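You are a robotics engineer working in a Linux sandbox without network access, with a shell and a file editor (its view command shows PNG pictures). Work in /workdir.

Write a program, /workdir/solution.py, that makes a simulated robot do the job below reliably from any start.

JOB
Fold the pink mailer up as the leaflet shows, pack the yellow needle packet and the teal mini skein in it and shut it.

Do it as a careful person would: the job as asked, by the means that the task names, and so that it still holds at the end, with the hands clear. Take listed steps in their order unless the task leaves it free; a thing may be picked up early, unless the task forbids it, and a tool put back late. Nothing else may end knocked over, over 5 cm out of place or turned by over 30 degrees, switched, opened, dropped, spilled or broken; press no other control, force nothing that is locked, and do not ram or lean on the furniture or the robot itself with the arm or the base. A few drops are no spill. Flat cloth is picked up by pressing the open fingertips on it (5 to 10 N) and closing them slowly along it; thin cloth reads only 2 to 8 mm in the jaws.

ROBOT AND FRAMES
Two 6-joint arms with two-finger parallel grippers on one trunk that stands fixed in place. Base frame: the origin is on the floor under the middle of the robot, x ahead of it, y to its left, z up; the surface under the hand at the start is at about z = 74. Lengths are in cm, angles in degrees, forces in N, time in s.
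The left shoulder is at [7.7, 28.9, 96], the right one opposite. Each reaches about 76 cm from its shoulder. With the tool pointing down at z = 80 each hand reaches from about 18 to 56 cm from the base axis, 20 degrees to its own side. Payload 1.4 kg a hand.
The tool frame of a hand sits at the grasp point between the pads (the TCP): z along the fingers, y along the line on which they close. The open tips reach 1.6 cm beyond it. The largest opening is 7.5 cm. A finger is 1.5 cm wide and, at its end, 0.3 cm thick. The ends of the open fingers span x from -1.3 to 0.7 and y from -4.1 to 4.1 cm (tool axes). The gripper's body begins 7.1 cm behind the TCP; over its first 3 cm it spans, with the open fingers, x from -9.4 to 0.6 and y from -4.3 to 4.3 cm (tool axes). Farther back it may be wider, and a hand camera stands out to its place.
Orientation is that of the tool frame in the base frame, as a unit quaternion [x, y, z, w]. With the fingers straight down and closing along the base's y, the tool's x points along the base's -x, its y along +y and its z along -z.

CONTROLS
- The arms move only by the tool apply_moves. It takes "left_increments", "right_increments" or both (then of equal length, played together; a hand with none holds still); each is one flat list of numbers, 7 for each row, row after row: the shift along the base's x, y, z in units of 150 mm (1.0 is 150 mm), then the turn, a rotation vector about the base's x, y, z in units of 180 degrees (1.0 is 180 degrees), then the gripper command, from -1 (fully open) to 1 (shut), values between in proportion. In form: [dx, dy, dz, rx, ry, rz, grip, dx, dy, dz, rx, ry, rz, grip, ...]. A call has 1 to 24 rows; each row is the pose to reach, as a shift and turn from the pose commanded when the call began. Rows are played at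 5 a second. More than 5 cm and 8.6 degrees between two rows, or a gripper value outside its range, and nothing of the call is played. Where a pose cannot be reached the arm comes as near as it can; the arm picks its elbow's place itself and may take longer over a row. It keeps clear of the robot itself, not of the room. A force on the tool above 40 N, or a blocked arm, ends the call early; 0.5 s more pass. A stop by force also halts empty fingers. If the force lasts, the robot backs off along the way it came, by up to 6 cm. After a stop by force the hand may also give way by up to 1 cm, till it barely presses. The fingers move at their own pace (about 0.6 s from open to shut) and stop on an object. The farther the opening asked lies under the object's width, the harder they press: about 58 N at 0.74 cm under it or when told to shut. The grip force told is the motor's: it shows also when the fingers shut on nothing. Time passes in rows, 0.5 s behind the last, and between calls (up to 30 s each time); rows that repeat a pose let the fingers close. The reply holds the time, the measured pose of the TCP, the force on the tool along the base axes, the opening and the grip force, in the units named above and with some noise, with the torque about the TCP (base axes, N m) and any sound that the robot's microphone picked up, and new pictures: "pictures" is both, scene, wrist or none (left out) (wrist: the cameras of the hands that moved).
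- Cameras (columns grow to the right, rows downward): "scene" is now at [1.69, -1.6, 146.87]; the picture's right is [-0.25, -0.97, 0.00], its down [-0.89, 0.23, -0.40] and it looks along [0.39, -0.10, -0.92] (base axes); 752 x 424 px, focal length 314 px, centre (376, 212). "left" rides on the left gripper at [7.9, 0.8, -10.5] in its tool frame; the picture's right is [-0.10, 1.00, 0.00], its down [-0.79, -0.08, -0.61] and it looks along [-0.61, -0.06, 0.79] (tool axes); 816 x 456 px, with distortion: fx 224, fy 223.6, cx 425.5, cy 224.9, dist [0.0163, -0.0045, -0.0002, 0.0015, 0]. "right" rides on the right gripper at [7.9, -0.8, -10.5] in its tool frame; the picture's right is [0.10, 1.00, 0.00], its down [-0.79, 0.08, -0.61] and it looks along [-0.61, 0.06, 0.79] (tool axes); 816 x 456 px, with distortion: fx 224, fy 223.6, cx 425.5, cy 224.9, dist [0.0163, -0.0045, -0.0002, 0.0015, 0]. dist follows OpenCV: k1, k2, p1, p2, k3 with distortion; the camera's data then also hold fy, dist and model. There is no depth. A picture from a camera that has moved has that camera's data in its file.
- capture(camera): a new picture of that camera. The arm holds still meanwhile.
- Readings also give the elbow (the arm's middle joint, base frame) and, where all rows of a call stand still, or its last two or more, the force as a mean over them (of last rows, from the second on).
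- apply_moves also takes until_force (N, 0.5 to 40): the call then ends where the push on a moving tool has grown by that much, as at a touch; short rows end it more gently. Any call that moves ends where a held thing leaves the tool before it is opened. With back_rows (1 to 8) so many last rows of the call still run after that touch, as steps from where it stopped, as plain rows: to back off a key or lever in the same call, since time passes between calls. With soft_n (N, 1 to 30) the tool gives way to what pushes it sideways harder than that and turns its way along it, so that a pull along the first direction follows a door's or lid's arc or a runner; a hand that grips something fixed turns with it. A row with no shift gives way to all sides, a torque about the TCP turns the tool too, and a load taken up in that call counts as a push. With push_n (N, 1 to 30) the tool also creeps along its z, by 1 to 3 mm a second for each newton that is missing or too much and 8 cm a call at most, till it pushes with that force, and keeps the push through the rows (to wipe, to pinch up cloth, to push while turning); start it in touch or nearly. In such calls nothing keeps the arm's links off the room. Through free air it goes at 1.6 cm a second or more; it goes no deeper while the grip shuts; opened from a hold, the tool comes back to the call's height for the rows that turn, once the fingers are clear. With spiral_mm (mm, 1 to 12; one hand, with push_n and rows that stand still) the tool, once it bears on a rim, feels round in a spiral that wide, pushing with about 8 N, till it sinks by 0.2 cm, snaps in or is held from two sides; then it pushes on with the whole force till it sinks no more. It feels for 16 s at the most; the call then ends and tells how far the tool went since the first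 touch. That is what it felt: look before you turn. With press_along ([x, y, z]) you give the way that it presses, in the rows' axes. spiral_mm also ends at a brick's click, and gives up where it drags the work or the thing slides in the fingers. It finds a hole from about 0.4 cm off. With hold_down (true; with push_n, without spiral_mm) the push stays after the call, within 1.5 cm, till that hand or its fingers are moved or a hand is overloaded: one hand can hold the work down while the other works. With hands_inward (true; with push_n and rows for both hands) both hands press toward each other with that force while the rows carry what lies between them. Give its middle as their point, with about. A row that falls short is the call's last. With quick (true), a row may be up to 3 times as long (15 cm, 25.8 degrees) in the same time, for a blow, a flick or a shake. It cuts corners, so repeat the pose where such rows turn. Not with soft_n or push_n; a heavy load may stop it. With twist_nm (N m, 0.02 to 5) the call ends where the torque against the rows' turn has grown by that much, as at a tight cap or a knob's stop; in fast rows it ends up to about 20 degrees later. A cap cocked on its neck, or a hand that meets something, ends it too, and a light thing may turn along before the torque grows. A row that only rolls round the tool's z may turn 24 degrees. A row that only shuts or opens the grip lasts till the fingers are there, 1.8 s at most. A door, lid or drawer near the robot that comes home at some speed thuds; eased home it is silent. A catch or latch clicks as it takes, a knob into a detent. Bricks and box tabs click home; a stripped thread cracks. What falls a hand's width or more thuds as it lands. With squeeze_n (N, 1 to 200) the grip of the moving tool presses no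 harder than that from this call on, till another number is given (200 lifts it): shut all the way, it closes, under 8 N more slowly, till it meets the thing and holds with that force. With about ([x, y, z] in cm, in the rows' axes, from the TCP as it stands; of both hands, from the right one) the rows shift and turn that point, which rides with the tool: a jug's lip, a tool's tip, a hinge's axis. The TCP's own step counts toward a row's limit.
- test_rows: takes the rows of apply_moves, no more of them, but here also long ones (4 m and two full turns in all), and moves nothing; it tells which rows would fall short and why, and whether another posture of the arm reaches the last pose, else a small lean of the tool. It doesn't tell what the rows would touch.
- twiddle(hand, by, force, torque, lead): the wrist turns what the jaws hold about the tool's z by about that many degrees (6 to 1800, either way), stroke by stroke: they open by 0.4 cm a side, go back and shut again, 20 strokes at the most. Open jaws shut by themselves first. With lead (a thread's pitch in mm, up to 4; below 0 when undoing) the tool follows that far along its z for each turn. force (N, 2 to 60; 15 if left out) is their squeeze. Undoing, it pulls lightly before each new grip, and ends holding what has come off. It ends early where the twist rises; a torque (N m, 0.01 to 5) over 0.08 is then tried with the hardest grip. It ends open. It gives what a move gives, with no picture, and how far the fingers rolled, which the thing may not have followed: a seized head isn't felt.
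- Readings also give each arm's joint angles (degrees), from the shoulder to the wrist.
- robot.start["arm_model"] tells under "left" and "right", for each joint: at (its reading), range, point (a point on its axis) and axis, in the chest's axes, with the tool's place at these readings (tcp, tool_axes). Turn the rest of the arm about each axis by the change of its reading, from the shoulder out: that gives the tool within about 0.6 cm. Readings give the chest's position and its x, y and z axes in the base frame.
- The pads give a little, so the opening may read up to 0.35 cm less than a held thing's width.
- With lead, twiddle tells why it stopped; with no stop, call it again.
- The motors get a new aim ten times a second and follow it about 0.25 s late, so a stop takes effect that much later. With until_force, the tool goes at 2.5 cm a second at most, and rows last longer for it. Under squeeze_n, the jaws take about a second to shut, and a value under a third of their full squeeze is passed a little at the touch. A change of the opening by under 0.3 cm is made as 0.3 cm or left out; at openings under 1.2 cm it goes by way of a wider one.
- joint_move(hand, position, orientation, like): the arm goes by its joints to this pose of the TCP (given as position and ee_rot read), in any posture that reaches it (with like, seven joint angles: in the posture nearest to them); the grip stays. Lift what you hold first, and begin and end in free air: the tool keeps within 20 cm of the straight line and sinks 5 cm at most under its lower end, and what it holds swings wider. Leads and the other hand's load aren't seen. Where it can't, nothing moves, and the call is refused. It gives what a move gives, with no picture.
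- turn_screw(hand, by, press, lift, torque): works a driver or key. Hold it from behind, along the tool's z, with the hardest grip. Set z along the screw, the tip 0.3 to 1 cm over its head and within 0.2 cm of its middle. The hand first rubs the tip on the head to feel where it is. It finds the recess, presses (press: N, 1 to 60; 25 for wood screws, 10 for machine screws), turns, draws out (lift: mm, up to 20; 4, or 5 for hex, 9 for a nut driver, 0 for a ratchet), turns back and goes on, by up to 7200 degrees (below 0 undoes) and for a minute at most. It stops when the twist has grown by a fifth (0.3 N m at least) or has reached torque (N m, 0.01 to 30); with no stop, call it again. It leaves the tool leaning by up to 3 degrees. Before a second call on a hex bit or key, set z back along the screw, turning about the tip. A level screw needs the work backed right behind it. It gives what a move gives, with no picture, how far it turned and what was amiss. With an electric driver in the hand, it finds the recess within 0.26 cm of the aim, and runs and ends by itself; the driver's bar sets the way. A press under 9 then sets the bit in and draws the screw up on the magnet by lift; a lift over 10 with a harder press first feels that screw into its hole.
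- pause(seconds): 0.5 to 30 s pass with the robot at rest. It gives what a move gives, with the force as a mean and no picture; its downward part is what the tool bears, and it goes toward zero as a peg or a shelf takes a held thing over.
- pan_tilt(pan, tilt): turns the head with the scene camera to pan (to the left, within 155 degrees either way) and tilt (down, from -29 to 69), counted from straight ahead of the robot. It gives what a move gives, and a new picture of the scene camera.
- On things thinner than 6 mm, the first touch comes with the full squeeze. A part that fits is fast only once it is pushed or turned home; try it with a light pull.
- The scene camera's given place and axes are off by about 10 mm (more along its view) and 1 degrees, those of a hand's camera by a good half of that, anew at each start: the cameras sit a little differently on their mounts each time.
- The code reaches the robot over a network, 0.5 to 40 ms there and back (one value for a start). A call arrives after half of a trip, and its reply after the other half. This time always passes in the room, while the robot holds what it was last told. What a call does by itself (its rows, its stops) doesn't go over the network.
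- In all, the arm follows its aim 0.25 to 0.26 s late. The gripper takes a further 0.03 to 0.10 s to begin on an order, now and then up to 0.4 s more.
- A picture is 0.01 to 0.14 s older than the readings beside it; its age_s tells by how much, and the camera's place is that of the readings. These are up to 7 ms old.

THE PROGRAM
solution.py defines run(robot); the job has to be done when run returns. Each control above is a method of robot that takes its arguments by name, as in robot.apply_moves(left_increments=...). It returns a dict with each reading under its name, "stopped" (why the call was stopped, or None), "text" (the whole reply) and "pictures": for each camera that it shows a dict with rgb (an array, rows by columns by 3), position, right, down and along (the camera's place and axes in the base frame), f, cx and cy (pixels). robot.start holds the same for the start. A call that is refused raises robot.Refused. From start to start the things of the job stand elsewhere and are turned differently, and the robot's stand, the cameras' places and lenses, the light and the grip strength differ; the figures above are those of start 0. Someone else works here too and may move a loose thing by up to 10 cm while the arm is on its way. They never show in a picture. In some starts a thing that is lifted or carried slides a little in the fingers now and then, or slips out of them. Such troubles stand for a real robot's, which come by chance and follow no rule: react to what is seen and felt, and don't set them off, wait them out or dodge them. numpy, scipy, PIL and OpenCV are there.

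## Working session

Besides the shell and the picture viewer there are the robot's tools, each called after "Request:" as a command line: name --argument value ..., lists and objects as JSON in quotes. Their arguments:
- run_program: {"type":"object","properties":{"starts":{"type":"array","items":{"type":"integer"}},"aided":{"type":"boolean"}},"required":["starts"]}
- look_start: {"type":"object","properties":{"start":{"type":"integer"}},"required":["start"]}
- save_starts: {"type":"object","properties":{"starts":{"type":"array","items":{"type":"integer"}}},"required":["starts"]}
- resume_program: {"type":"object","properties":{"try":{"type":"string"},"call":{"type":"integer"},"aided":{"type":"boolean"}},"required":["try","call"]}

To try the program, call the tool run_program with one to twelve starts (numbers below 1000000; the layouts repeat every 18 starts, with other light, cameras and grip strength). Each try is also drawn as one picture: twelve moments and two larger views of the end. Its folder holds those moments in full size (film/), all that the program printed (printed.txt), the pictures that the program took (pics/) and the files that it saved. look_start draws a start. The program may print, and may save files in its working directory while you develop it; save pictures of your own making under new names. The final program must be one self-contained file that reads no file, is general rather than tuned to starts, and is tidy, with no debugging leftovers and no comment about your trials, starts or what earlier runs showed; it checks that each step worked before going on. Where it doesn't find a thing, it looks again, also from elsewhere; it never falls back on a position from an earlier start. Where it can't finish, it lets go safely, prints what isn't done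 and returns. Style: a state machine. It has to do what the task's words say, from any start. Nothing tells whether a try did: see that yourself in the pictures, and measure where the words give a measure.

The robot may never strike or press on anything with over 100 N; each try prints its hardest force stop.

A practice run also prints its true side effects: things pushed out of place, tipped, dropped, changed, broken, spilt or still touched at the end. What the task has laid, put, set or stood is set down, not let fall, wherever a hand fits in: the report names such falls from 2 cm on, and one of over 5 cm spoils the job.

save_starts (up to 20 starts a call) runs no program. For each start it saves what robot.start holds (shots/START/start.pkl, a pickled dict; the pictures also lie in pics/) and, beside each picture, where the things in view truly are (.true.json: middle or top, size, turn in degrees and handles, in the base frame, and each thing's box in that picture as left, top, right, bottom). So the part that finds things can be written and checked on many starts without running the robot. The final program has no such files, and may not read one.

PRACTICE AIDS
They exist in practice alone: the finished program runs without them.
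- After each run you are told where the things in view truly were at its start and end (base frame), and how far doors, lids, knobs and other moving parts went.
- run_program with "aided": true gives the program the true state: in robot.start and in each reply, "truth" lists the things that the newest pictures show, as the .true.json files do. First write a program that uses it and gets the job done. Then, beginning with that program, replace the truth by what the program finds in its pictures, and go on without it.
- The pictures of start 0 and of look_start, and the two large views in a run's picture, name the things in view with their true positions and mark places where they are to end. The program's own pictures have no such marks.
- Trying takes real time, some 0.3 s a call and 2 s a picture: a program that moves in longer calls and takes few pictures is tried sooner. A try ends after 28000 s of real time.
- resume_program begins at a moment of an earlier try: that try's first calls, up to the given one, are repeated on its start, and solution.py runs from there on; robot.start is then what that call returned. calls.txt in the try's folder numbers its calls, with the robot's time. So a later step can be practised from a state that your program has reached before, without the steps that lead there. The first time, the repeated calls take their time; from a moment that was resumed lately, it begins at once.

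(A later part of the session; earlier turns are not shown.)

```bash
cd /workdir && cat lib2.py
```

```text
from lib1 import *

# ---------------------------------------------------------------- seeing

CAMERA_AT = {side: np.array([7.9, 0.8 * s, -10.45]) for side, s in SIGN.items()}
FINGER_ENDS = np.array([[0.55, 3.93, 1.6], [0.55, -3.93, 1.6]])
TABLE_TINT = np.array([.14, 0., .16])
ITEMS = {'skein': np.array([8.4, 3.3, 3.3]), 'packet': np.array([8.5, 2.4, 1.7])}
PLAN_X, PLAN_Y = np.meshgrid(np.arange(0, 90, .5), np.arange(-70, 70, .5), indexing='ij')


def pick(image, pixels):
    pixels = np.atleast_2d(pixels).astype('f4')
    flat = pixels.reshape(len(pixels), -1, 2)
    values = cv2.remap(image, flat[..., 0], flat[..., 1], cv2.INTER_LINEAR, borderMode=cv2.BORDER_REPLICATE)
    return values.reshape(pixels.shape[:-1] + image.shape[2:])


def read_pose(reading, side):
    return np.array(reading[side + '_position'], float), Rot.from_quat(reading[side + '_ee_rot']).as_matrix()


def white_balance(rgb):
    """Channel gains that give the table, the bluest large surface in view, its usual tint."""
    pixels = cv2.resize(np.asarray(rgb), None, fx=.125, fy=.125, interpolation=cv2.INTER_AREA).reshape(-1, 3) + 1.
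    pixels = pixels[pixels.min(1) > .45 * np.quantile(pixels[:, 1], .8)]
    tint = np.log(pixels / pixels[:, 1:2])
    lilac = tint[:, 2] + .3 * tint[:, 0]
    mode = tint[np.argsort(lilac)[int(.95 * len(lilac))]]
    for _ in range(6):
        mode = np.median(tint[abs(tint - mode).max(1) < .06], 0)
    return np.exp(TABLE_TINT - mode).astype('f4')


def climb(score, x, units, steps=(4, 2, 1, .5)):
    """Pattern search: moves x by multiples of the rows of units for as long as the score grows."""
    best = score(x)
    for step in steps:
        for _ in range(6):
            before = best
            for move in units * step:
                for trial in (x + move, x - move):
                    value = score(trial)
                    if value > best:
                        best, x = value, trial
                        break
            if best == before:
                break
    return best, x


class View:
    """One picture, with its lens, the readings that go with it, and its pixels sorted by colour."""

    def __init__(self, camera, picture, reading, gains):
        self.camera, self.rgb = camera, np.asarray(picture['rgb'])
        self.position = np.array(picture['position'], float)
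        self.axes = Rot.from_matrix(np.c_[picture['right'], picture['down'], picture['along']]).as_matrix()
        self.focal = np.array([picture['f'], picture.get('fy', picture['f'])], float)
        self.centre = np.array([picture['cx'], picture['cy']], float)
        self.dist = np.array(picture.get('dist', np.zeros(5)), float)
        self.joints = {side: inverse(side, *read_pose(reading, side)) for side in SIGN}
        self.widths = {side: reading[side + '_grip_width'] for side in SIGN}
        if camera in SIGN:
            self.mount = read_pose(reading, camera)[1].T @ self.axes
        self.smooth = cv2.GaussianBlur(self.rgb.astype('f4') * gains, (0, 0), 0.7)
        red, green, blue = cv2.split(self.smooth)
        self.pink = red - 1.05 * blue - np.maximum(green - blue, 0)
        self.redness = np.log((red + 4) / (green + 4))
        red, green, blue = cv2.split(cv2.GaussianBlur(self.smooth, (0, 0), 0.8) + 1)
        warm, cool, lit = np.log(red / green), np.log(blue / green), np.maximum(red, green) > 22
        self.colours = {'card': lit & (warm > .25) & (cool > -.16) & (warm - cool > .2),
                        'table': lit & (warm > .05) & (warm < .27) & (cool > .085) & (cool < .28),
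                        'skein': lit & (warm < -.3) & (cool > -.3) & (cool < .15),
                        'packet': lit & (warm > .08) & (warm < .4) & (cool < -.4)}
        self.evidence = {}

    def project(self, points, eye, axes):
        local = (points - eye) @ axes
        depth = np.maximum(local[..., 2], 1e-3)
        x, y = np.clip(local[..., 0] / depth, -2.6, 2.6), np.clip(local[..., 1] / depth, -2.6, 2.6)
        k1, k2, p1, p2, k3 = self.dist
        r = x * x + y * y
        gain = 1 + r * (k1 + r * (k2 + r * k3))
        bent = [x * gain + 2 * p1 * x * y + p2 * (r + 2 * x * x), y * gain + p1 * (r + 2 * y * y) + 2 * p2 * x * y]
        return np.stack(bent, -1) * self.focal + self.centre

    def sees(self, points, eye, axes, border=4):
        local, pixels = (points - eye) @ axes, self.project(points, eye, axes)
        size = np.array(self.rgb.shape[1::-1])
        ahead = (local[..., 2] > 2) & (np.linalg.norm(local[..., :2], axis=-1) < 2.4 * local[..., 2])
        return ahead & np.all((pixels > border) & (pixels < size - 1 - border), -1)

    def silhouette(self, polygons, eye, axes):
        """The mask, at half size, that these polygons in space cover."""
        pixels = self.project(np.concatenate(polygons), eye, axes)
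        pixels = np.round((pixels - .5) * 4).astype(np.int32)
        mask, first = np.zeros(np.array(self.rgb.shape[:2]) // 2, np.uint8), 0
        for polygon in polygons:
            cv2.fillPoly(mask, [pixels[first:first + len(polygon)]], 1, shift=3)
            first += len(polygon)
        return mask

    def support(self, colour, polygons, eye, axes, middle):
        """How well a thing of this shape covers its colour and spares the background, in square cm."""
        if colour not in self.evidence:
            against = self.colours['table'] | self.colours['card']
            weight = np.where(self.colours[colour], 1, np.where(against, -1, -.4 * (self.smooth[..., 1] > 70)))
            self.evidence[colour] = cv2.resize(weight.astype('f4'), None, fx=.5, fy=.5, interpolation=cv2.INTER_AREA)
        mask = self.silhouette(polygons, eye, axes)
        covered = cv2.mean(self.evidence[colour], mask)[0] * cv2.countNonZero(mask)
        return covered * (2 * np.linalg.norm(middle - eye) / self.focal[0]) ** 2

    def plan(self, mask, eye, axes, height=0.):
        """A mask as seen from straight above, on the grid PLAN_X, PLAN_Y, if all lay this high over the table."""
        points = np.stack([PLAN_X, PLAN_Y, np.full(PLAN_X.shape, TABLE + height)], -1)
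        return pick(mask.astype('f4'), self.project(points, eye, axes)) * self.sees(points, eye, axes, 1)


def item_faces(name, place):
    """Polygons that together cover the item, lying at x, y with a yaw: a box's faces, or a barrel's sections."""
    if name == 'skein':
        section = np.array([(x, r * s, 0) for s in (1, -1) for x, r in ((-1, .6), (-.4, 1), (.4, 1), (1, .6))[::s]])
        faces = [section @ turn(0, angle) for angle in range(0, 180, 30)]
    else:
        ring = np.array([[-1, -1], [1, -1], [1, 1], [-1, 1]])
        faces = [np.insert(ring, axis, sign, 1) for axis in range(3) for sign in (-1, 1)]
    middle = np.array([place[0], place[1], TABLE + ITEMS[name][2] / 2])
    return [middle + (face * ITEMS[name] / 2) @ turn(2, place[2]).T for face in faces]


def find_item(name, sights):
    """The item's x, y and yaw from (view, eye, axes) triples; None if no view shows it."""
    view, eye, axes = max(sights, key=lambda s: s[0].plan(s[0].colours[name], *s[1:]).sum())
    plan = view.plan(view.colours[name], eye, axes, ITEMS[name][2] / 2)
    peak = np.unravel_index(cv2.GaussianBlur(plan, (0, 0), 5).argmax(), plan.shape)
    blob = (plan > .5) & (np.hypot(PLAN_X - PLAN_X[peak], PLAN_Y - PLAN_Y[peak]) < 9)
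    if blob.sum() < 1.3 * ITEMS[name][0] * ITEMS[name][1]:
        return None
    middle = np.array([PLAN_X[blob].mean(), PLAN_Y[blob].mean(), TABLE])

    def score(place):
        faces = item_faces(name, place)
        return sum(view.support(name, faces, eye, axes, middle) for view, eye, axes in sights)

    start = max((np.r_[middle[:2], yaw] for yaw in range(-90, 90, 15)), key=score)
    x, y, yaw = climb(score, start, np.diag([.2, .2, 2.]))[1]
    return np.array([x, y, (yaw + 90) % 180 - 90])


def best_offset(score, response, steps):
    """Where along each line the response peaks, nearest to where the score is highest."""
    row, k = np.arange(len(score)), np.clip(score.argmax(1), 1, len(steps) - 2)
    for _ in range(3):
        k = k + (response[row, k + 1] > response[row, k]) - 1 * (response[row, k - 1] > response[row, k])
        k = np.clip(k, 1, len(steps) - 2)
    a, b, c = response[row, k - 1], response[row, k], response[row, k + 1]
    return steps[k] + .5 * np.clip((a - c) / (2 * np.minimum(a - 2 * b + c, -1e-6)), -1, 1)


def seek_border(view, pixels, normal, scale, reach):
    """Along each normal, the nearest place where pink gives way to a lit background; and whether there is one."""
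    steps = np.arange(-reach - 3, reach + 3.1, .5)
    line = pixels[:, None] + steps[None, :, None] * normal[:, None]
    pink, red = pick(view.pink, line), pick(view.smooth, line)[:, :-12, 0]
    drop, inside, outside, steps = pink[:, 4:-8] - pink[:, 8:-4], pink[:, :-12], pink[:, 12:], steps[6:-6]
    edge = (inside > .18 * red) & (outside < .5 * inside) & (inside > 12)
    score = np.where(edge, drop / np.maximum(inside, 10), 0) * np.exp(-.5 * (steps / reach) ** 2)
    found = pixels + best_offset(score, drop, steps)[:, None] * normal
    blue = pick(view.smooth, found[:, None] + np.c_[0 * scale - 3, 4 + .5 * scale][..., None] * normal[:, None])[..., 2]
    return found, (score.max(1) > .25) & (blue[:, 1] > .85 * blue[:, 0])


def seek_cut(view, pixels, normal, scale, reach):
    """Along each normal, the nearest pale line with pink on both sides; and whether there is one."""
    steps, along = np.arange(-reach, reach + .1, .5), normal[:, ::-1] * [1, -1] * scale[:, None]
    line, aside = pixels[:, None] + steps[None, :, None] * normal[:, None], (normal.T * (2 + .2 * scale)).T[:, None]
    first, middle, second = (np.mean([pick(view.redness, line + k * aside + shift * along[:, None])
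                                      for shift in (-.3, -.15, 0, .15, .3)], 0) for k in (-1, 0, 1))
    around = np.minimum(first, second)
    score = np.where(around > .26, 1 - middle / np.maximum(around, .26), 0) * np.exp(-.5 * (steps / reach) ** 2)
    return pixels + best_offset(score, -middle, steps)[:, None] * normal, score.max(1) > .2


def match_outline(view, eye, axes, angles, reach):
    """Pairs outline points with edges in the picture: rim indices, which are cut faces, pixels, normals."""
    points, middle, outward, face = rim_points(eye, angles)
    folded, sight, rows = fold(angles), unit(eye - middle), []
    free = np.isinf(cast(eye, middle + .45 * outward, *folded)).all(0)
    bare = RIM_CUT & (np.sum(sight * outward, 1) > .3) & (cast(eye, middle + .15 * outward, *folded).min(0) > .99)
    for cut, where, wanted, seek in ((False, points, free, seek_border), (True, middle, bare & ~free, seek_cut)):
        i = np.flatnonzero(wanted & view.sees(where, eye, axes))
        if len(i):
            pixels = view.project(where[i], eye, axes)
            along = view.project(where[i] + .05 * np.cross(face[i], outward[i]), eye, axes) - pixels
            normal = unit(np.c_[along[:, 1], -along[:, 0]])
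            normal[np.sum(normal * (view.project(where[i] + .05 * outward[i], eye, axes) - pixels), 1) < 0] *= -1
            found, keep = seek(view, pixels, normal, view.focal[0] / ((where[i] - eye) @ axes)[:, 2], reach)
            rows += list(np.c_[i, np.full(len(i), cut), found, normal][keep])
    rows = np.reshape(rows, (-1, 6))
    return rows[:, 0].astype(int), rows[:, 1:2] > 0, rows[:, 2:4], rows[:, 4:]


def find_finger_ends(views):
    """Pixels of the two open fingers' ends: they stay dark while the background changes between views."""
    view = views[0]
    bright = np.sort([v.rgb.mean(2) for v in views], 0)[round(.8 * (len(views) - 1))].astype('f4')
    ends = []
    for guess in view.project(FINGER_ENDS, CAMERA_AT[view.camera], view.mount):
        x, y = guess.astype(int) - 30
        patch = cv2.resize(bright[y:y + 80, x:x + 60], None, fx=4, fy=4, interpolation=cv2.INTER_CUBIC)
        level = cv2.threshold(np.clip(patch, 0, 255).astype('u1'), 0, 1, cv2.THRESH_OTSU)[0]
        for _ in range(2):
            labels = cv2.connectedComponents((patch < level).astype('u1'))[1]
            rows, columns = np.nonzero(labels == np.bincount(labels[-1][labels[-1] > 0], minlength=2).argmax())
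            top = rows.min()
            middle = columns[rows < top + 10].mean()
            above = patch[max(top - 24, 0):max(top - 12, 1), max(int(middle) - 10, 0):int(middle) + 10]
            level = (np.median(patch[rows, columns][rows < top + 60]) + np.median(above)) / 2
        ends.append([x + (middle + .5) / 4 - .5, y + top / 4 - .5])
    return np.array(ends)


class Belief:
    """Kalman estimate of the arms' joint offsets, the cameras' mounts, and the mailer's pose and fold angles."""

    OFFSETS = {'left': slice(0, 6), 'right': slice(6, 12)}
    MOUNT = {'left': slice(12, 18), 'right': slice(18, 24), 'scene': slice(24, 30)}
    SHIFT = {'left': slice(30, 33), 'right': slice(33, 36)}
    POSE, ANGLES = slice(36, 42), slice(42, 42 + len(PANELS))
    BACKLASH = np.array([.1, .12, .1, .15, .2, .3])

    def __init__(self):
        self.x = np.zeros(self.ANGLES.stop)
        self.x[self.POSE] = [40, 0, TABLE, 0, 0, -90]
        spread = ([1.2, 1, 1, 3, 3, 3] * 2 + [.5] * 12 + [1, 1, 1.5, 1, 1, 1]
                  + [.5] * 6 + [20, 20, .05, .05, .05, 90] + [.02] * len(PANELS))
        link = np.eye(len(self.x))
        for side, s in SIGN.items():
            p, _, points, axes = chain(side, inverse(side, np.array([35, 10 * s, 85.]), DOWN))
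            link[self.SHIFT[side], self.OFFSETS[side]] = -np.radians(np.cross(axes, p - points)).T
        self.cov = link @ np.diag(np.square(spread)) @ link.T

    def reset(self, k, value, spread):
        self.x[k], self.cov[k, :], self.cov[:, k] = value, 0, 0
        self.cov[k, k] = spread ** 2

    def expect(self, panel, angle, spread):
        self.reset(self.ANGLES.start + PANEL[panel], angle, spread)

    def place(self, x, y, yaw, spread, spread_yaw):
        for k, value, s in ((0, x, spread), (1, y, spread), (5, yaw, spread_yaw)):
            self.reset(self.POSE.start + k, value, s)

    def loosen(self, spread, spread_yaw):
        for k, s in ((0, spread), (1, spread), (5, spread_yaw)):
            self.cov[self.POSE.start + k, self.POSE.start + k] += s ** 2

    def unsettle(self, spread):
        """Allows for a small change in the panels that have been bent and are not locked."""
        for k in range(self.ANGLES.start, self.ANGLES.stop):
            if self.cov[k, k] > .01:
                self.cov[k, k] += spread ** 2

    def angle(self, panel):
        return self.x[self.ANGLES][PANEL[panel]]

    def spread(self, panel):
        return np.sqrt(np.diag(self.cov)[self.ANGLES][PANEL[panel]])

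    def frame(self, x=None):
        pose = (self.x if x is None else x)[self.POSE]
        return pose[:3].copy(), spin([pose[3], pose[4], 0]) @ turn(2, pose[5])

    def camera(self, view, x=None, lash=np.zeros(6)):
        """The camera's true place and axes in the base frame."""
        x = self.x if x is None else x
        mount = x[self.MOUNT[view.camera]]
        if view.camera == 'scene':
            return view.position + view.axes @ (mount[:3] + .1 * lash[:3]), view.axes @ spin(mount[3:] + .1 * lash[3:])
        p, R = forward(view.camera, view.joints[view.camera] + x[self.OFFSETS[view.camera]] + lash)
        p = p + x[self.SHIFT[view.camera]]
        return p + R @ (CAMERA_AT[view.camera] + mount[:3]), R @ spin(mount[3:]) @ view.mount

    def eye(self, view, x=None, lash=np.zeros(6)):
        """The camera's place and axes in the mailer frame."""
        (origin, frame), (p, R) = self.frame(x), self.camera(view, x, lash)
        return frame.T @ (p - origin), frame.T @ R

    def learn_finger_ends(self, views):
        view, seen = views[0], find_finger_ends(views).ravel()
        k = self.MOUNT[view.camera]

        def predict(mount):
            return view.project(FINGER_ENDS, CAMERA_AT[view.camera] + mount[:3], spin(mount[3:]) @ view.mount).ravel()

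        x = self.x.copy()
        for _ in range(3):
            slope = np.zeros((4, len(x)))
            slope[:, k] = np.array([(predict(x[k] + 1e-3 * e) - predict(x[k])) / 1e-3 for e in np.eye(6)]).T
            gain = self.cov @ slope.T @ np.linalg.inv(slope @ self.cov @ slope.T + .6 ** 2 * np.eye(4))
            x = self.x + gain @ (seen - predict(x[k]) + slope @ (x - self.x))
        self.x, self.cov = x, self.cov - gain @ slope @ self.cov

    def linearise(self, view, x, lash, i, cut, found, normal):
        """Distances of the matched edges from the predicted outline, and their slopes over state and backlash."""
        eye, axes = self.eye(view, x, lash)
        angles = x[self.ANGLES]

        def outline(angles):
            return np.where(cut, *rim_points(eye, angles, i)[1::-1])

        def miss(points, eye, axes):
            return np.sum((view.project(points, eye, axes) - found) * normal, 1)

        points = outline(angles)
        error, full = miss(points, eye, axes), np.r_[x, lash]
        slope = np.zeros((len(i), len(full)))
        used = np.r_[self.MOUNT[view.camera], self.POSE, len(x):len(full)]
        if view.camera in SIGN:
            used = np.r_[used, self.OFFSETS[view.camera], self.SHIFT[view.camera]]
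        for k, step in zip(used, 1e-3 * np.eye(len(full))[used]):
            moved = full + step
            slope[:, k] = (miss(points, *self.eye(view, moved[:-6], moved[-6:])) - error) / 1e-3
        for k in np.flatnonzero(np.diag(self.cov)[self.ANGLES] > .01):
            bent = outline(angles + 1e-2 * np.eye(len(angles))[k])
            slope[:, self.ANGLES.start + k] = np.clip((miss(bent, eye, axes) - error) / 1e-2, -20, 20)
        return error, slope

    def fit(self, views, reaches, start=None):
        """Fits the outline in the views: state, covariance, and the number of edge points that agree."""
        n = len(self.x)
        prior = np.diag(np.r_[np.zeros(n), np.tile(self.BACKLASH ** -2, len(views))])
        prior[:n, :n] = np.linalg.inv(self.cov)
        mean = np.r_[self.x, np.zeros(6 * len(views))]
        state = mean.copy()
        if start is not None:
            state[:n] = start
        for reach in reaches:
            slots = [np.r_[:n, n + 6 * j:n + 6 * j + 6] for j in range(len(views))]
            matches = [match_outline(view, *self.eye(view, state[:n], state[slot[n:]]), state[self.ANGLES], reach)
                       for view, slot in zip(views, slots)]
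            scale = max(.6, reach / 4)
            for _ in range(2):
                info, pull, agree = prior.copy(), prior @ (state - mean), 0
                for view, slot, match in zip(views, slots, matches):
                    if len(match[0]):
                        error, slope = self.linearise(view, state[:n], state[slot[n:]], *match)
                        weight = (1 + (error / scale) ** 2) ** -2 / (2 * scale) ** 2
                        info[np.ix_(slot, slot)] += slope.T @ (slope * weight[:, None])
                        pull[slot] += slope.T @ (weight * error)
                        agree += int(np.sum(abs(error) < 1.2))
                state = state - np.linalg.solve(info, pull)
        return state[:n], np.linalg.inv(info)[:n, :n], agree

    def update(self, views, reaches=(8, 5, 3, 3), start=None):
        for side in SIGN:
            for block, spread in ((self.SHIFT[side], .04), (self.OFFSETS[side], .03)):
                self.cov[block, block] += spread ** 2 * np.eye(block.stop - block.start)
        self.x, self.cov, agree = self.fit(views, reaches, start)
        return agree

    def polygons(self, x=None):
        """The panels' outlines in the base frame."""
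        origin, frame = self.frame(x)
        return [origin + corners @ frame.T for corners in panel_corners((self.x if x is None else x)[self.ANGLES])]

    def misfit(self, view):
        """The share of the mailer's silhouette that shows table, or that card next to it sticks out by."""
        mask = view.silhouette(self.polygons(), *self.camera(view))
        inner, outer, around = (cv2.morphologyEx(mask, kind, np.ones((size, size), 'u1')) > 0 for kind, size in
                                ((cv2.MORPH_ERODE, 3), (cv2.MORPH_DILATE, 3), (cv2.MORPH_DILATE, 13)))
        table, card = (view.colours[colour][:2 * len(mask):2, :2 * len(mask.T):2] for colour in ('table', 'card'))
        if np.sum(card & inner) < .1 * inner.sum():
            return 1.
        return (np.sum(table & inner) + np.sum(card & around & ~outer)) / max(inner.sum(), 1)

    def locate(self, view):
        """Searches the whole table for the mailer as it is thought to be folded."""
        eye, axes = self.camera(view)
        seen = view.plan(view.colours['card'], eye, axes) - view.plan(view.colours['table'], eye, axes)
        seen = cv2.copyMakeBorder(seen, 50, 50, 50, 50, cv2.BORDER_CONSTANT)
        trial, best = self.x.copy(), (-np.inf,)
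        trial[self.POSE][:2] = 40, 0
        for yaw in range(-180, 180, 5):
            trial[self.POSE][5] = yaw
            mask = cv2.resize(view.silhouette(self.polygons(trial), eye, axes), None, fx=2, fy=2)
            _, value, _, (column, row) = cv2.minMaxLoc(cv2.matchTemplate(seen, view.plan(mask, eye, axes), cv2.TM_CCORR))
            best = max(best, (value, 40 + (row - 50) / 2, (column - 50) / 2, wrap(yaw + 90) - 90))
        self.place(*best[1:], 1, 3)

    def aim_camera(self, view):
        """Moves the estimate, within its spread, to where the silhouette in this view fits best."""
        eye, axes = self.eye(view)
        slope = np.array([np.r_[moved - eye, 20 * np.radians(between(axes, turned))] for moved, turned in
                          (self.eye(view, self.x + step) for step in 1e-3 * np.eye(len(self.x)))]).T / 1e-3
        variance, directions = np.linalg.eigh(slope @ self.cov @ slope.T)
        units = (self.cov @ slope.T @ directions / np.sqrt(variance)).T

        def score(z):
            x = self.x + z @ units
            return view.support('card', self.polygons(x), *self.camera(view, x), self.frame(x)[0]) - z @ z

        return self.x + climb(score, np.zeros(6), np.eye(6), (1, .5, .25, .12))[1] @ units

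    def fit_silhouette(self, views, outcome):
        """Takes on an outcome (panel: angle) and adjusts it and the pose to the views; tells how well it fits."""
        cameras, middle = [self.camera(view) for view in views], self.frame()[0]
        expected, free = self.x.copy(), [self.ANGLES.start + PANEL[panel] for panel in outcome]
        expected[free] = list(outcome.values())

        def score(x):
            polygons = self.polygons(x)
            return (sum(view.support('card', polygons, *camera, middle) for view, camera in zip(views, cameras))
                    - .15 * np.sum(abs(x - expected)[free]))

        units = np.eye(len(expected))[[*(self.POSE.start + np.array([0, 1, 5])), *free]]
        value, x = climb(score, expected, units * np.c_[[.25, .25, 1] + [3] * len(free)])
        self.place(*x[self.POSE][[0, 1, 5]], .5, 1.5)
        for panel in outcome:
            self.expect(panel, x[self.ANGLES][PANEL[panel]], 4)
        return value

    def choose(self, views, outcomes):
        """Takes on the outcome that silhouettes and edges bear out best."""
        trials = [copy.deepcopy(self) for _ in outcomes]
        values = np.array([trial.fit_silhouette(views, outcome) for trial, outcome in zip(trials, outcomes)])
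        for k in np.flatnonzero(values > values.max() - 60):
            values[k] += trials[k].update(views, (12, 8, 5, 3, 3))
        self.x, self.cov = trials[values.argmax()].x, trials[values.argmax()].cov
        self.values = values
```

```bash
cd /workdir && cat lib3.py dev3.py
```

```text
from lib2 import *

# ---------------------------------------------------------------- moving

TIP = np.array([0.1, 0., 1.6])
FRICTION = np.array([.06, .3, .3, .65, .55, .8])
STIFFNESS = np.array([240., 380., 380., 15., 15., 13.])


class Trouble(Exception):
    """A step of the job cannot be done as planned."""


class Slipped(Trouble):
    """What the hand carried has left it."""


def attitude(yaw=0., inward=0., ahead=0.):
    """The right hand's orientation in the mailer frame: turned about itself (0: camera to the front,
    90: camera outward), then with the tips leaning inward, then with the tips leaning toward the lid."""
    return turn(0, ahead) @ turn(1, inward) @ turn(2, 90 + yaw) @ DOWN


def fingertip(finger, width):
    """The end of the right hand's inner (1) or outer (-1) finger, in the tool frame."""
    return TIP + [0, finger * (width / 2 + .15), 0]


class Pose:
    """A true pose of the TCP in the base frame, the opening, and the force that a point of the hand shall exert."""

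    def __init__(self, p, R, width=None, force=None, tip=TIP):
        self.p, self.R, self.width, self.tip = np.array(p, float), R, width, tip
        self.force = np.zeros(3) if force is None else np.array(force, float)

    def toward(self, other, part):
        return Pose(self.p + part * (other.p - self.p), spin(part * between(self.R, other.R)) @ self.R,
                    self.width + part * (other.width - self.width), self.force + part * (other.force - self.force),
                    self.tip + part * (other.tip - self.tip))

    def moved(self, shift=(0, 0, 0), width=None, force=None):
        return Pose(self.p + shift, self.R, width, force, self.tip)


class Arm:
    """What one arm was last told, and how its joints' friction is being made up for."""

    def __init__(self, side, reading):
        self.sent = read_pose(reading, side)
        self.joints = inverse(side, *self.sent)
        self.lead, self.in_step = np.zeros(6), True
        self.aim = Pose(*self.sent, reading[side + '_grip_width'])


class Rig:
    """The robot, driven in true poses: readings and commands pass through the belief's calibration."""

    def __init__(self, robot):
        self.robot, self.reading, self.belief = robot, robot.start, Belief()
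        self.arms, self.gains, self.swaying = {side: Arm(side, robot.start) for side in SIGN}, {}, False

    def call(self, control, **arguments):
        try:
            reply = getattr(self.robot, control)(**arguments)
        except self.robot.Refused as refusal:
            raise Trouble(str(refusal)) from refusal
        if 'left_position' in reply:
            self.reading = reply
        self.swaying = control in ('apply_moves', 'joint_move')
        return reply

    def view(self, camera):
        if self.swaying:
            self.wait(.5)
        picture = self.call('capture', camera=camera)['pictures'][camera]
        if camera not in self.gains:
            self.gains[camera] = white_balance(picture['rgb'])
        return View(camera, picture, self.reading, self.gains[camera])

    def wait(self, seconds):
        self.call('pause', seconds=seconds)

    def joints_read(self, side):
        q = inverse(side, *read_pose(self.reading, side))
        return np.delete(self.reading[side + '_joint angles'], 2) if q is None else q

    def joints_for(self, side, pose):
        q = inverse(side, pose.p - self.belief.x[Belief.SHIFT[side]], pose.R)
        return None if q is None else q - self.belief.x[Belief.OFFSETS[side]]

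    def pose_at(self, side, q):
        p, R = forward(side, q + self.belief.x[Belief.OFFSETS[side]])
        return Pose(p + self.belief.x[Belief.SHIFT[side]], R)

    def pose(self, side):
        return self.pose_at(side, self.joints_read(side))

    def on(self, side, point, R, width=None, force=(0, 0, 0), tip=TIP):
        """The pose that puts a hand's tip on a point of the mailer frame; for the left hand all is mirrored."""
        origin, frame = self.belief.frame()
        frame, mirror = frame * [-SIGN[side], 1, 1], np.array([1, -SIGN[side], 1])
        return Pose(origin + frame @ (point - R @ tip), frame @ R * mirror, width, frame @ force, tip * mirror)

    def command(self, side, pose):
        """The pose to send so that the arm gets to this true pose in spite of friction, and exerts its force."""
        arm, q = self.arms[side], self.joints_for(side, pose)
        if q is None:
            raise Trouble(f'the {side} arm cannot reach {np.round(pose.p)}')
        arm.lead = np.clip(arm.lead + 8 * (q - arm.joints), -FRICTION, FRICTION)
        arm.joints, arm.aim = q, pose
        p, R, points, axes = chain(side, q)
        torque = np.cross(axes, p + R @ pose.tip - points) @ pose.force / 100
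        q = q + arm.lead + np.degrees(torque / STIFFNESS)
        return forward(side, np.clip(q, JOINT_LOW + .5, JOINT_HIGH - .5))

    def move(self, step=3., squeeze=None, carrying=False, **paths):
        """Plays the hands' lists of poses together, at so many cm a row."""
        paths = {side: path if isinstance(path, list) else [path] for side, path in paths.items()}
        rows = []
        for k in range(max(map(len, paths.values()))):
            legs, count = {}, 1
            for side, path in paths.items():
                start, goal = self.arms[side].aim, path[min(k, len(path) - 1)]
                goal = Pose(goal.p, goal.R, start.width if goal.width is None else goal.width, goal.force, goal.tip)
                legs[side] = start, goal
                count = max(count, np.linalg.norm(goal.p - start.p) / step, np.linalg.norm(goal.force - start.force) / 3,
                            np.linalg.norm(between(start.R, goal.R)) / min(7., 6. * step),
                            abs(goal.width - start.width) / (2 * step))
            count = int(np.ceil(count - 1e-6))
            for j in range(1, count + 1):
                poses = {side: start.toward(goal, j / count) for side, (start, goal) in legs.items()}
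                rows.append({side: Pose(*self.command(side, pose), pose.width) for side, pose in poses.items()})
        self.play(rows, squeeze, carrying)

    def short_rows(self, rows, gently):
        """The rows, with more between them where a step would be too long."""
        last, short = {side: Pose(*self.arms[side].sent, row.width) for side, row in rows[0].items()}, []
        for row in rows:
            shift, angle = (.25, 1.2) if gently and not short else (4.8, 8.4)
            count = int(max(max(np.linalg.norm(row[s].p - last[s].p) / shift,
                                np.linalg.norm(between(last[s].R, row[s].R)) / angle) for s in row)) + 1
            short += [{s: last[s].toward(row[s], j / count) for s in row} for j in range(1, count + 1)]
            last = row
        return short

    def play(self, rows, squeeze, carrying):
        """Sends the rows. Card that slides out from between the fingers ends a call, but not the move."""
        stops, stopped = 0, None
        while rows:
            rows, arguments = self.short_rows(rows, bool(stopped)), {'squeeze_n': squeeze} if squeeze else {}
            batch, rows = rows[:24], rows[24:]
            for side in batch[0]:
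                p, R = self.arms[side].sent
                arguments[side + '_increments'] = [
                    float(value) for row in batch for value in
                    (*(row[side].p - p) / 15, *between(R, row[side].R) / 180, np.clip(1 - row[side].width / 3.75, -1, 1))]
            stopped = self.call('apply_moves', **arguments)['stopped']
            for side, row in batch[-1].items():
                self.arms[side].sent = row.p, row.R
            if stopped:
                for arm in self.arms.values():
                    arm.in_step = False
                stops, slid, number = stops + 1, 'left the tool' in stopped, re.search(r'row (\d+)', stopped)
                if carrying or not slid or stops > 8:
                    for side in SIGN:
                        self.forget_command(side)
                    raise (Slipped if slid else Trouble)(stopped)
                holding = {side: Pose(*arm.sent, arm.aim.width) for side, arm in self.arms.items()}
                rows = [{**holding, **row} for row in batch[int(number[1]) - 1 if number else 0:] + rows]
                for side, arm in self.arms.items():
                    arm.sent = read_pose(self.reading, side)

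    def forget_command(self, side):
        """Takes up the arm where it stands, after a move that ended early."""
        arm, width = self.arms[side], self.arms[side].aim.width
        arm.sent, arm.joints, arm.aim = read_pose(self.reading, side), self.joints_read(side), self.pose(side)
        arm.lead, arm.aim.width = np.zeros(6), width

    def get_in_step(self, side):
        """After a stop the robot's own command is not known exactly: tells it anew, in free air."""
        arm = self.arms[side]
        if not arm.in_step:
            p, R = arm.sent
            self.call('joint_move', hand=side, position=p.tolist(), orientation=Rot.from_matrix(R).as_quat().tolist(),
                      like=list(self.reading[side + '_joint angles']))
            arm.in_step = True

    def miss(self, side):
        now, aim = self.pose(side), self.arms[side].aim
        return now.p + now.R @ TIP - aim.p - aim.R @ TIP
from job import *
import pickle, time, sys, copy, traceback
np.set_printoptions(precision=1,suppress=True,linewidth=200)
def short(n): return n.replace('pink mailer ','').replace(' wall','').replace('lid wing','wing').replace('tuck ','')
AB={n:(''.join(w[0] for w in n.split()).upper() if ' ' in n else n) for n in PANELS}
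CFG=dict(fix=True,load=None,until=None,tries=9,split=None,live=None)
class Done(Exception): pass
class DevJob(Job):
    def __init__(s,robot):
        super().__init__(robot); s.n=0; s.truth={}; s.log=[]; s.shots=[]; s.looks=[]; s.state=None; s.note(robot.start); s.out=open('log.txt','w'); s.rows=[]
    def note(s,r):
        for t in r.get('truth') or []: s.truth[short(t['name'])]=dict(t,n=s.n)
    def tang(s): return np.array([s.truth.get(n,{}).get('now',0.) for n in PANELS])
    def fresh(s): return np.array([s.truth.get(n,{}).get('n',-9)>=s.n-2 for n in PANELS])
    def tpose(s): m=s.truth.get('pink mailer'); return np.array([*m['centre'][:2],m['yaw']]) if m else np.zeros(3)
    def say(s,*a): print(*a,file=s.out,flush=True)
    def command(s,side,pose):
        s.rows.append((side,pose.p,pose.R,pose.width)); return super().command(side,pose)
    def play(s,rows,squeeze,carrying):
        n=int(CFG['split']) if CFG['split'] and len(rows)>12 else len(rows)
        for k in range(0,len(rows),n): super().play(rows[k:k+n],squeeze,carrying)
    def call(s,control,**a):
        r=super().call(control,**a); s.n+=1; s.note(r); f=sys._getframe(1)
        while f.f_code.co_name in('play','move','wait','view','call'): f=f.f_back
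        tag=f'{f.f_code.co_name}:{f.f_lineno-f.f_code.co_firstlineno}'
        if control=='capture':
            pic=r['pictures'][a['camera']]; s.shots.append(dict(n=s.n,tag=tag,camera=a['camera'],pic={k:v for k,v in pic.items() if k!='rgb'},key=int(np.asarray(pic['rgb'])[::7,::7].sum()),reading={k:v for k,v in s.reading.items() if k.startswith(('left','right'))},tpose=s.tpose(),tang=s.tang(),fresh=s.fresh(),x=s.belief.x.copy(),items={k:t for k,t in s.truth.items() if 'skein' in k or 'packet' in k})); return r
        o,F=s.belief.frame(); A=s.tang(); last=s.log[-1]['ang'] if s.log else 0*A; hs=[h for h in SIGN if h+'_increments' in a]; w=[]
        for h in hs:
            P=s.pose(h); aim=s.arms[h].aim; w.append(f"{h[0].upper()}{F.T@(P.p+P.R@aim.tip-o)} e{F.T@(P.p+P.R@aim.tip-aim.p-aim.R@aim.tip)} f{(F.T@r[h+'_force']).round().astype(int)} w{r[h+'_grip_width']:.1f}")
        m=s.truth.get('pink mailer',{}); moved=not s.log or abs(s.tpose()-s.log[-1]['pose']).max()>.25 or m.get('tilt')
        extra=[l[:70] for l in r['text'].split('\n') if l and 'allow a turn' not in l and not l.startswith(('stops so far','left_','right_','time_s','chest','head pan','scene'))]
        if tag.startswith(('press_tabs','bear')):
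            h=s.state[1]; extra.append('tab'+str(np.round(side_wall_point([A[PANEL[h+' '+k]] for k in('outer','top','inner')],6.34)[0][[0,2]]*100).astype(int)))
        if tag.startswith('bend_wing'):
            h=s.state[1]; P=s.pose(h); t=P.p+P.R@(fingertip(-1,r[h+'_grip_width'])*[1,-SIGN[h],1]); tp=s.tpose(); t=turn(2,tp[2]).T@(t-[*tp[:2],TABLE]); Rr,sh=fold(A); k=PANEL['lid']; t=Rr[k].T@(t-sh[k])
            extra.append('r%.1f a%.0f s%.1f'%(np.hypot(abs(t[0])-8.2,t[2]),np.degrees(np.arctan2(t[2],abs(t[0])-8.2)),t[1]-12.21))
        for l in extra:
            if 'leant' in l or 'out of reach' in l: s.say('  !',s.n,tag,l)
        if not(control=='pause' and a['seconds']<1): s.say(re.sub(r' +',' ',f" {s.n} {tag} {' '.join(w)} {(str(s.tpose())+(' t%d'%m['tilt'] if m.get('tilt') else '')) if moved else ''} "+' '.join(f'{AB[n]}={A[i]:.0f}' for n,i in PANEL.items() if abs(A[i]-last[i])>=1)+' '+' | '.join(extra)).replace('[ ','['))
        s.log.append(dict(n=s.n,tag=tag,state=s.state,pose=s.tpose(),ang=A,frame=(o,F),rows=s.rows,hands={h:(s.pose(h).p,s.pose(h).R,s.reading[h+'_grip_width']) for h in SIGN})); s.rows=[]
        return r
    def compare(s,kind):
        B=s.belief; e=B.x[B.POSE][[0,1,5]]-s.tpose(); e[2]=wrap(e[2]); A=s.tang(); d=(B.x[B.ANGLES]-A)*s.fresh()
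        if not s.truth: s.say(' ',kind,B.x[B.POSE][[0,1,5]],' '.join(f'{AB[n]}={B.angle(n):.0f}' for n in PANELS if abs(B.angle(n))>1),s.items); return
        lim=np.array([25 if 'ear' in n or 'top' in n or 'inner' in n else 5 for n in PANELS]); bad=np.hypot(*e[:2])>1.5 or abs(e[2])>4 or np.any(abs(d)>lim)
        it=''
        for n,p in s.items.items():
            t=[t for k,t in s.truth.items() if n in k]
            if t and kind=='review':
                ei=p-[*t[0]['centre'][:2],t[0]['yaw']]; ei[2]=wrap(2*ei[2])/2
                if abs(ei/[2,2,20]).max()>1: it+=f' {n}{ei}'
        s.say(re.sub(r' +',' ',f"  {'BAD ' if bad else ''}{kind} err{e} "+' '.join(f'{AB[n]}={B.angle(n):.0f}/{A[i]:.0f}' for n,i in PANEL.items() if abs(d[i])>=2.5 and B.spread(n)>.1)+it))
        if bad and CFG['fix']:
            if np.hypot(*e[:2])>1.5 or abs(e[2])>4: B.place(*s.tpose(),.5,1)
            for n,i in PANEL.items():
                if abs(d[i])>lim[i]: B.expect(n,A[i],2)
    def record(s,kind,f):
        d=dict(kind=kind,state=s.state,x=s.belief.x.copy(),cov=s.belief.cov.copy(),outcomes=s.outcomes,first=len(s.shots),locked=set(s.locked),items=dict(s.items)); s.looks.append(d); t=time.process_time()
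        try: f()
        finally: d.update(last=len(s.shots),after=s.belief.x.copy(),cpu=time.process_time()-t,gains=s.gains)
        s.compare(kind)
    def review(s): s.record('review',super().review)
    def glance(s,side):
        s.record('glance',lambda:Job.glance(s,side))
        if CFG['live']: s.call('capture',camera='scene')
    def calibrate(s): s.record('calibrate',super().calibrate); s.say('  offsets',s.belief.x[:12],'flat',s.flat_x,'near',s.near_edge)
    def step(s,state):
        s.state=state; s.tries[state]-=1; s.save(); s.tries[state]+=1
        if state[0]==CFG['until'] or s.tries[state]>int(CFG['tries']) and state[0] not in('align','search'): raise Done
        s.say(f'== {s.n}',*state,s.tpose(),' '.join(f'{AB[n]}={a:.0f}' for n,a in zip(PANELS,s.tang()) if abs(a)>=1 and not(abs(a-90)<5 and n.split()[0] in s.locked and 'wing' not in n)),f"t={s.reading['time_s']:.0f}")
        super().step(state)
    def save(s):
        d={k:v for k,v in s.__dict__.items() if k not in('robot','reading','out','log','shots','looks','rows','belief','arms')}
        pickle.dump((d,s.belief.x,s.belief.cov,{h:(a.sent,a.joints,a.lead,(a.aim.p,a.aim.R,a.aim.width,a.aim.force)) for h,a in s.arms.items()}),open(f'ck{s.n}.pkl','wb'))
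    def load(s,path):
        d,s.belief.x,s.belief.cov,arms=pickle.load(open(path,'rb')); t=s.truth; s.__dict__.update(d); s.truth.update(t)
        for h,t in arms.items(): a=s.arms[h]; a.sent,a.joints,a.lead=t[:3]; a.aim=Pose(*t[3])
def run(robot):
    global print
    g=DevJob(robot); import builtins
    def print(*a,**k):
        if 'file' in k: return builtins.print(*a,**k)
        builtins.print(*[str(x)[:100] for x in a],file=g.out,flush=True); builtins.print(*[str(x)[:90] for x in a])
    if CFG['load']: g.load(CFG['load'])
    try: g.run()
    except Done: pass
    except Exception: print('CRASH',traceback.format_exc()[-600:]); g.say(traceback.format_exc())
    g.say('== end',g.n,g.tpose(),' '.join(f'{AB[n]}={a:.0f}' for n,a in zip(PANELS,g.tang())),f"t={g.reading['time_s']:.0f} cpu={time.process_time():.0f}")
    pickle.dump(dict(log=g.log,shots=g.shots,looks=g.looks),open('data.pkl','wb'))
```

```bash
cd /workdir && cat lib1.py; cat sm.sh c.sh lg.sh
```

```text
import copy
import re

import cv2
import numpy as np
from scipy.spatial.transform import Rotation as Rot

# ---------------------------------------------------------------- geometry

TABLE = 74.0
SIGN = {'left': 1, 'right': -1}
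OTHER = {'left': 'right', 'right': 'left'}
DOWN = np.diag([-1., 1., -1.])
JOINT_LOW = np.array([-148., -88., 2., -88., 2., -118.])
JOINT_HIGH = np.array([173., 118., 175., 88., 178., 118.])


def turn(axis, degrees):
    """Rotation matrix about x (0), y (1) or z (2)."""
    c, s = np.cos(np.radians(degrees)), np.sin(np.radians(degrees))
    return np.array([[[1, 0, 0], [0, c, -s], [0, s, c]],
                     [[c, 0, s], [0, 1, 0], [-s, 0, c]],
                     [[c, -s, 0], [s, c, 0], [0, 0, 1]]][axis], float)


def spin(vector):
    """Rotation matrix of a rotation vector in degrees."""
    return cv2.Rodrigues(np.radians(np.asarray(vector, float)))[0]


def between(first, second):
    """Rotation vector, in degrees, that takes one orientation to another."""
    return np.degrees(Rot.from_matrix(second @ first.T).as_rotvec())


def unit(vector):
    vector = np.asarray(vector, float)
    return vector / (np.linalg.norm(vector, axis=-1, keepdims=True) + 1e-12)


def wrap(degrees):
    return (degrees + 180.) % 360. - 180.


def chain(side, q):
    """TCP position and orientation, and each joint's point and axis."""
    s = SIGN[side]
    links = [(2, 0, 0), (0, 0, 26.4), (24.5, 0, 6), (0, 0, -7.4), (0, 0, 0), (-4.4, 0, -16.63)]
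    joints = [(2, -s, 0), (1, 1, 0), (1, 1, 90), (1, 1, 90), (0, s, 90), (2, s, 0)]
    p, R, points, axes = np.array([6., 30. * s, 96.]), np.eye(3), [], []
    for angle, link, (axis, sense, zero) in zip(q, links, joints):
        points.append(p)
        axes.append(sense * R[:, axis])
        R = R @ turn(axis, sense * (angle - zero))
        p = p + R @ link
    return p, R @ DOWN, np.array(points), np.array(axes)


def forward(side, q):
    return chain(side, q)[:2]


def inverse(side, p, R):
    """Joint angles for a TCP pose, elbow up; None if it is too far away."""
    s = SIGN[side]
    wrist = p - 4.4 * R[:, 0] - 16.63 * R[:, 2] - [6, 30 * s, 96]
    azimuth = np.degrees(np.arctan2(wrist[1], wrist[0]))
    local = turn(2, -azimuth) @ R
    z = local[:, 2]
    sway = np.degrees(np.arcsin(np.clip(z[1], -1, 1)))
    pitch = np.arctan2(z[0], z[2]) % (2 * np.pi)
    out = np.hypot(wrist[0], wrist[1]) - 2 - 7.4 * np.sin(pitch)
    up = wrist[2] - 7.4 * np.cos(pitch)
    upper, fore = 26.4, np.hypot(24.5, 6)
    cosine = (out ** 2 + up ** 2 - upper ** 2 - fore ** 2) / (2 * upper * fore)
    if abs(cosine) > 1:
        return None
    bend = np.arccos(cosine)
    shoulder = np.degrees(np.arctan2(out, up) - np.arctan2(fore * np.sin(bend), upper + fore * cosine))
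    elbow = np.degrees(bend + np.arctan2(6, 24.5))
    rest = (turn(1, np.degrees(pitch) - 180) @ turn(0, sway)).T @ local @ DOWN
    roll = np.degrees(np.arctan2(rest[1, 0], rest[0, 0]))
    return np.array([-s * azimuth, shoulder, elbow, np.degrees(pitch) - shoulder - elbow, 90 + s * sway, s * roll])


def joint_margin(q):
    return -99. if q is None else float(np.min(np.r_[q - JOINT_LOW, JOINT_HIGH - q]))


# ---------------------------------------------------------------- the mailer
# Mailer frame: u to the right, v toward the lid, z up from the table, origin under the middle of the base.

CARD = 0.29


def mirrored(outline):
    return [(-u, v) for u, v in outline[::-1]]


def cut_blank():
    """Panels as name: (parent, point on the crease, direction away from the crease, outline)."""
    panels = {}
    for name, parent, crease, away, half in (
            ('base', None, 0, 1, [(9.33, -5.9), (9.33, 5.9)]),
            ('front', 'base', -5.9, -1, [(.45, -11.15), (.95, -11.6), (1.1, -12.16), (9, -12.16), (9, -5.9)]),
            ('back', 'base', 5.9, 1, [(9, 5.9), (9, 12.21)]),
            ('lid', 'back', 12.21, 1, [(8.2, 12.21), (8.2, 23.64)]),
            ('flap', 'lid', 23.64, 1, [(7.9, 23.64), (7.65, 27.8), (7.1, 28.85), (6.1, 29.3)])):
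        panels[name] = (parent, (0, crease), (0, away), half + mirrored(half))
    ear = [(9, 6.2), (14.15, 6.2), (14.55, 6.6), (14.55, 10.4), (12, 11.8), (9, 11.95)]
    wing = [(8.2, 12.4), (10, 13), (11.5, 14.05), (12.7, 15.5), (13.68, 17.35), (13.68, 20.9), (8.2, 23.05)]
    for side, s in (('right', 1), ('left', -1)):
        for name, parent, crease, outline in (
                ('front ear', 'front', 9, [(u, -v) for u, v in ear[::-1]]),
                ('back ear', 'back', 9, ear),
                ('outer', 'base', 9.33, [(9.33, -6), (15.63, -6), (15.63, 6), (9.33, 6)]),
                ('top', side + ' outer', 15.63, [(15.63, -5.6), (16.33, -5.6), (16.33, 5.6), (15.63, 5.6)]),
                ('inner', side + ' top', 16.33, [(16.33, -5.6), (22.4, -5.3), (22.4, 5.3), (16.33, 5.6)]),
                ('wing', 'lid', 8.2, wing)):
            panels[side + ' ' + name] = (parent, (s * crease, 0), (s, 0), outline if s > 0 else mirrored(outline))
    return panels


PANELS = cut_blank()
PANEL = {name: i for i, name in enumerate(PANELS)}
OUTLINES = [np.c_[outline, np.zeros(len(outline))] for _, _, _, outline in PANELS.values()]


def fold(angles):
    """Each panel's rotation and shift from the flat blank's coordinates to the mailer frame."""
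    turns, shifts = [np.eye(3)], [np.array([0, 0, CARD / 2])]
    for angle, (parent, crease, (x, y), _) in zip(np.radians(angles[1:]), list(PANELS.values())[1:]):
        c, s = np.cos(angle), np.sin(angle)
        R = np.array([[c * x * x + y * y, 0, -s * x], [0, c * y * y + x * x, -s * y], [s * x, s * y, c]])
        point, k = np.array([*crease, 0.]), PANEL[parent]
        turns.append(turns[k] @ R)
        shifts.append(shifts[k] + turns[k] @ (point - R @ point))
    return np.array(turns), np.array(shifts)


def panel_corners(angles):
    """Each panel's outline in the mailer frame."""
    return [outline @ R.T + shift for outline, R, shift in zip(OUTLINES, *fold(angles))]


def sample_outlines(spacing=0.6):
    rows = []
    for i, (_, _, _, outline) in enumerate(PANELS.values()):
        corners = np.array(outline, float)
        for a, b in zip(corners, np.roll(corners, -1, 0)):
            count, along = max(1, int(np.linalg.norm(b - a) / spacing)), unit(b - a)
            rows += [(i, *(a + (b - a) * (j + .5) / count), 0, along[1], -along[0], 0) for j in range(count)]
    rows = np.array(rows)
    return rows[:, 0].astype(int), rows[:, 1:4], rows[:, 4:7]


def raster_panels():
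    masks = np.zeros((len(PANELS), 500, 500), np.uint8)
    for mask, (_, _, _, outline) in zip(masks, PANELS.values()):
        cv2.fillPoly(mask, [np.round((np.array(outline) + [25, 15]) * 160).astype(np.int32)], 1, shift=4)
    return masks > 0


def find_cut_edges():
    """Which outline points lie on a cut edge rather than on a crease."""
    joined = np.zeros((len(PANELS), len(PANELS)), bool)
    for i, (parent, *_) in enumerate(list(PANELS.values())[1:], 1):
        joined[i, PANEL[parent]] = joined[PANEL[parent], i] = True
    u, v = np.round(((RIM_POINT + .2 * RIM_NORMAL)[:, :2] + [25, 15]) * 10).astype(int).T
    return ~np.any(PANEL_MASKS[:, v, u] & joined[:, RIM_PANEL], 0)


RIM_PANEL, RIM_POINT, RIM_NORMAL = sample_outlines()
PANEL_MASKS = raster_panels()
RIM_CUT = find_cut_edges()


def cast(eye, points, turns, shifts):
    """Where the ray from the eye through each point meets each panel (1: at the point, inf: nowhere)."""
    start = np.einsum('pij,pi->pj', turns, eye - shifts)
    ray = (points - eye) @ turns
    t = -start[:, None, 2] / np.where(abs(ray[..., 2]) < 1e-9, 1e-9, ray[..., 2])
    cell = np.clip(np.round((start[:, None, :2] + t[..., None] * ray[..., :2] + [25, 15]) * 10), 0, 499).astype(int)
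    inside = PANEL_MASKS[np.arange(len(turns))[:, None], cell[..., 1], cell[..., 0]]
    return np.where(inside & (t > 0), t, np.inf)


def rim_points(eye, angles, which=slice(None)):
    """Outline points on the faces toward the eye and in mid-card, their outward normals, the faces' normals."""
    turns, shifts = fold(angles)
    R = turns[RIM_PANEL[which]]
    middle = np.einsum('nij,nj->ni', R, RIM_POINT[which]) + shifts[RIM_PANEL[which]]
    face = R[:, :, 2] * np.sign(np.sum((eye - middle) * R[:, :, 2], 1))[:, None]
    return middle + face * CARD / 2, middle, np.einsum('nij,nj->ni', R, RIM_NORMAL[which]), face

#!/bin/bash
# sm.sh RUN...: compact summary of runs
for d in $(for r in "$@"; do ls -d runs/$r*; done); do echo "#### $d"; grep -v '^ [0-9]' $d/log.txt | grep -v '^ glance' | sed -E 's/ t=[0-9]+//; s/\[ +/[/g; s/ +/ /g; s/ review err/ ~/' | awk '/^ ~/{printf "%s",$0; next}{printf "\n%s",$0}' | sed -E 's/^== //' | cut -c1-${W:-200}; echo; done
#!/bin/bash
./lg.sh $1 $2 $3 | grep -v -e withdraw -e pinch_up -e in_step -e '^  !' | sed -E 's/ e\[/ [/; s/stopped in row ([0-9]+) \([a-z]+ hand\): the held[^|]*\|?/SLIP\1/; s/heard: //' | cut -c1-${W:-150}
#!/bin/bash
# lg.sh RUN [from to]: summary or the calls in a range
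f=$(ls runs/$1*/log.txt | head -1)
if [ -z "$2" ]; then grep -v '^ [0-9]' $f | cut -c1-${W:-210}; else awk -v a=$2 -v b=$3 '/^ [0-9]/{n=$1} /^== [0-9]/{n=$2+.5} n>=a&&n<=b' $f | cut -c1-${W:-190}; fi
```

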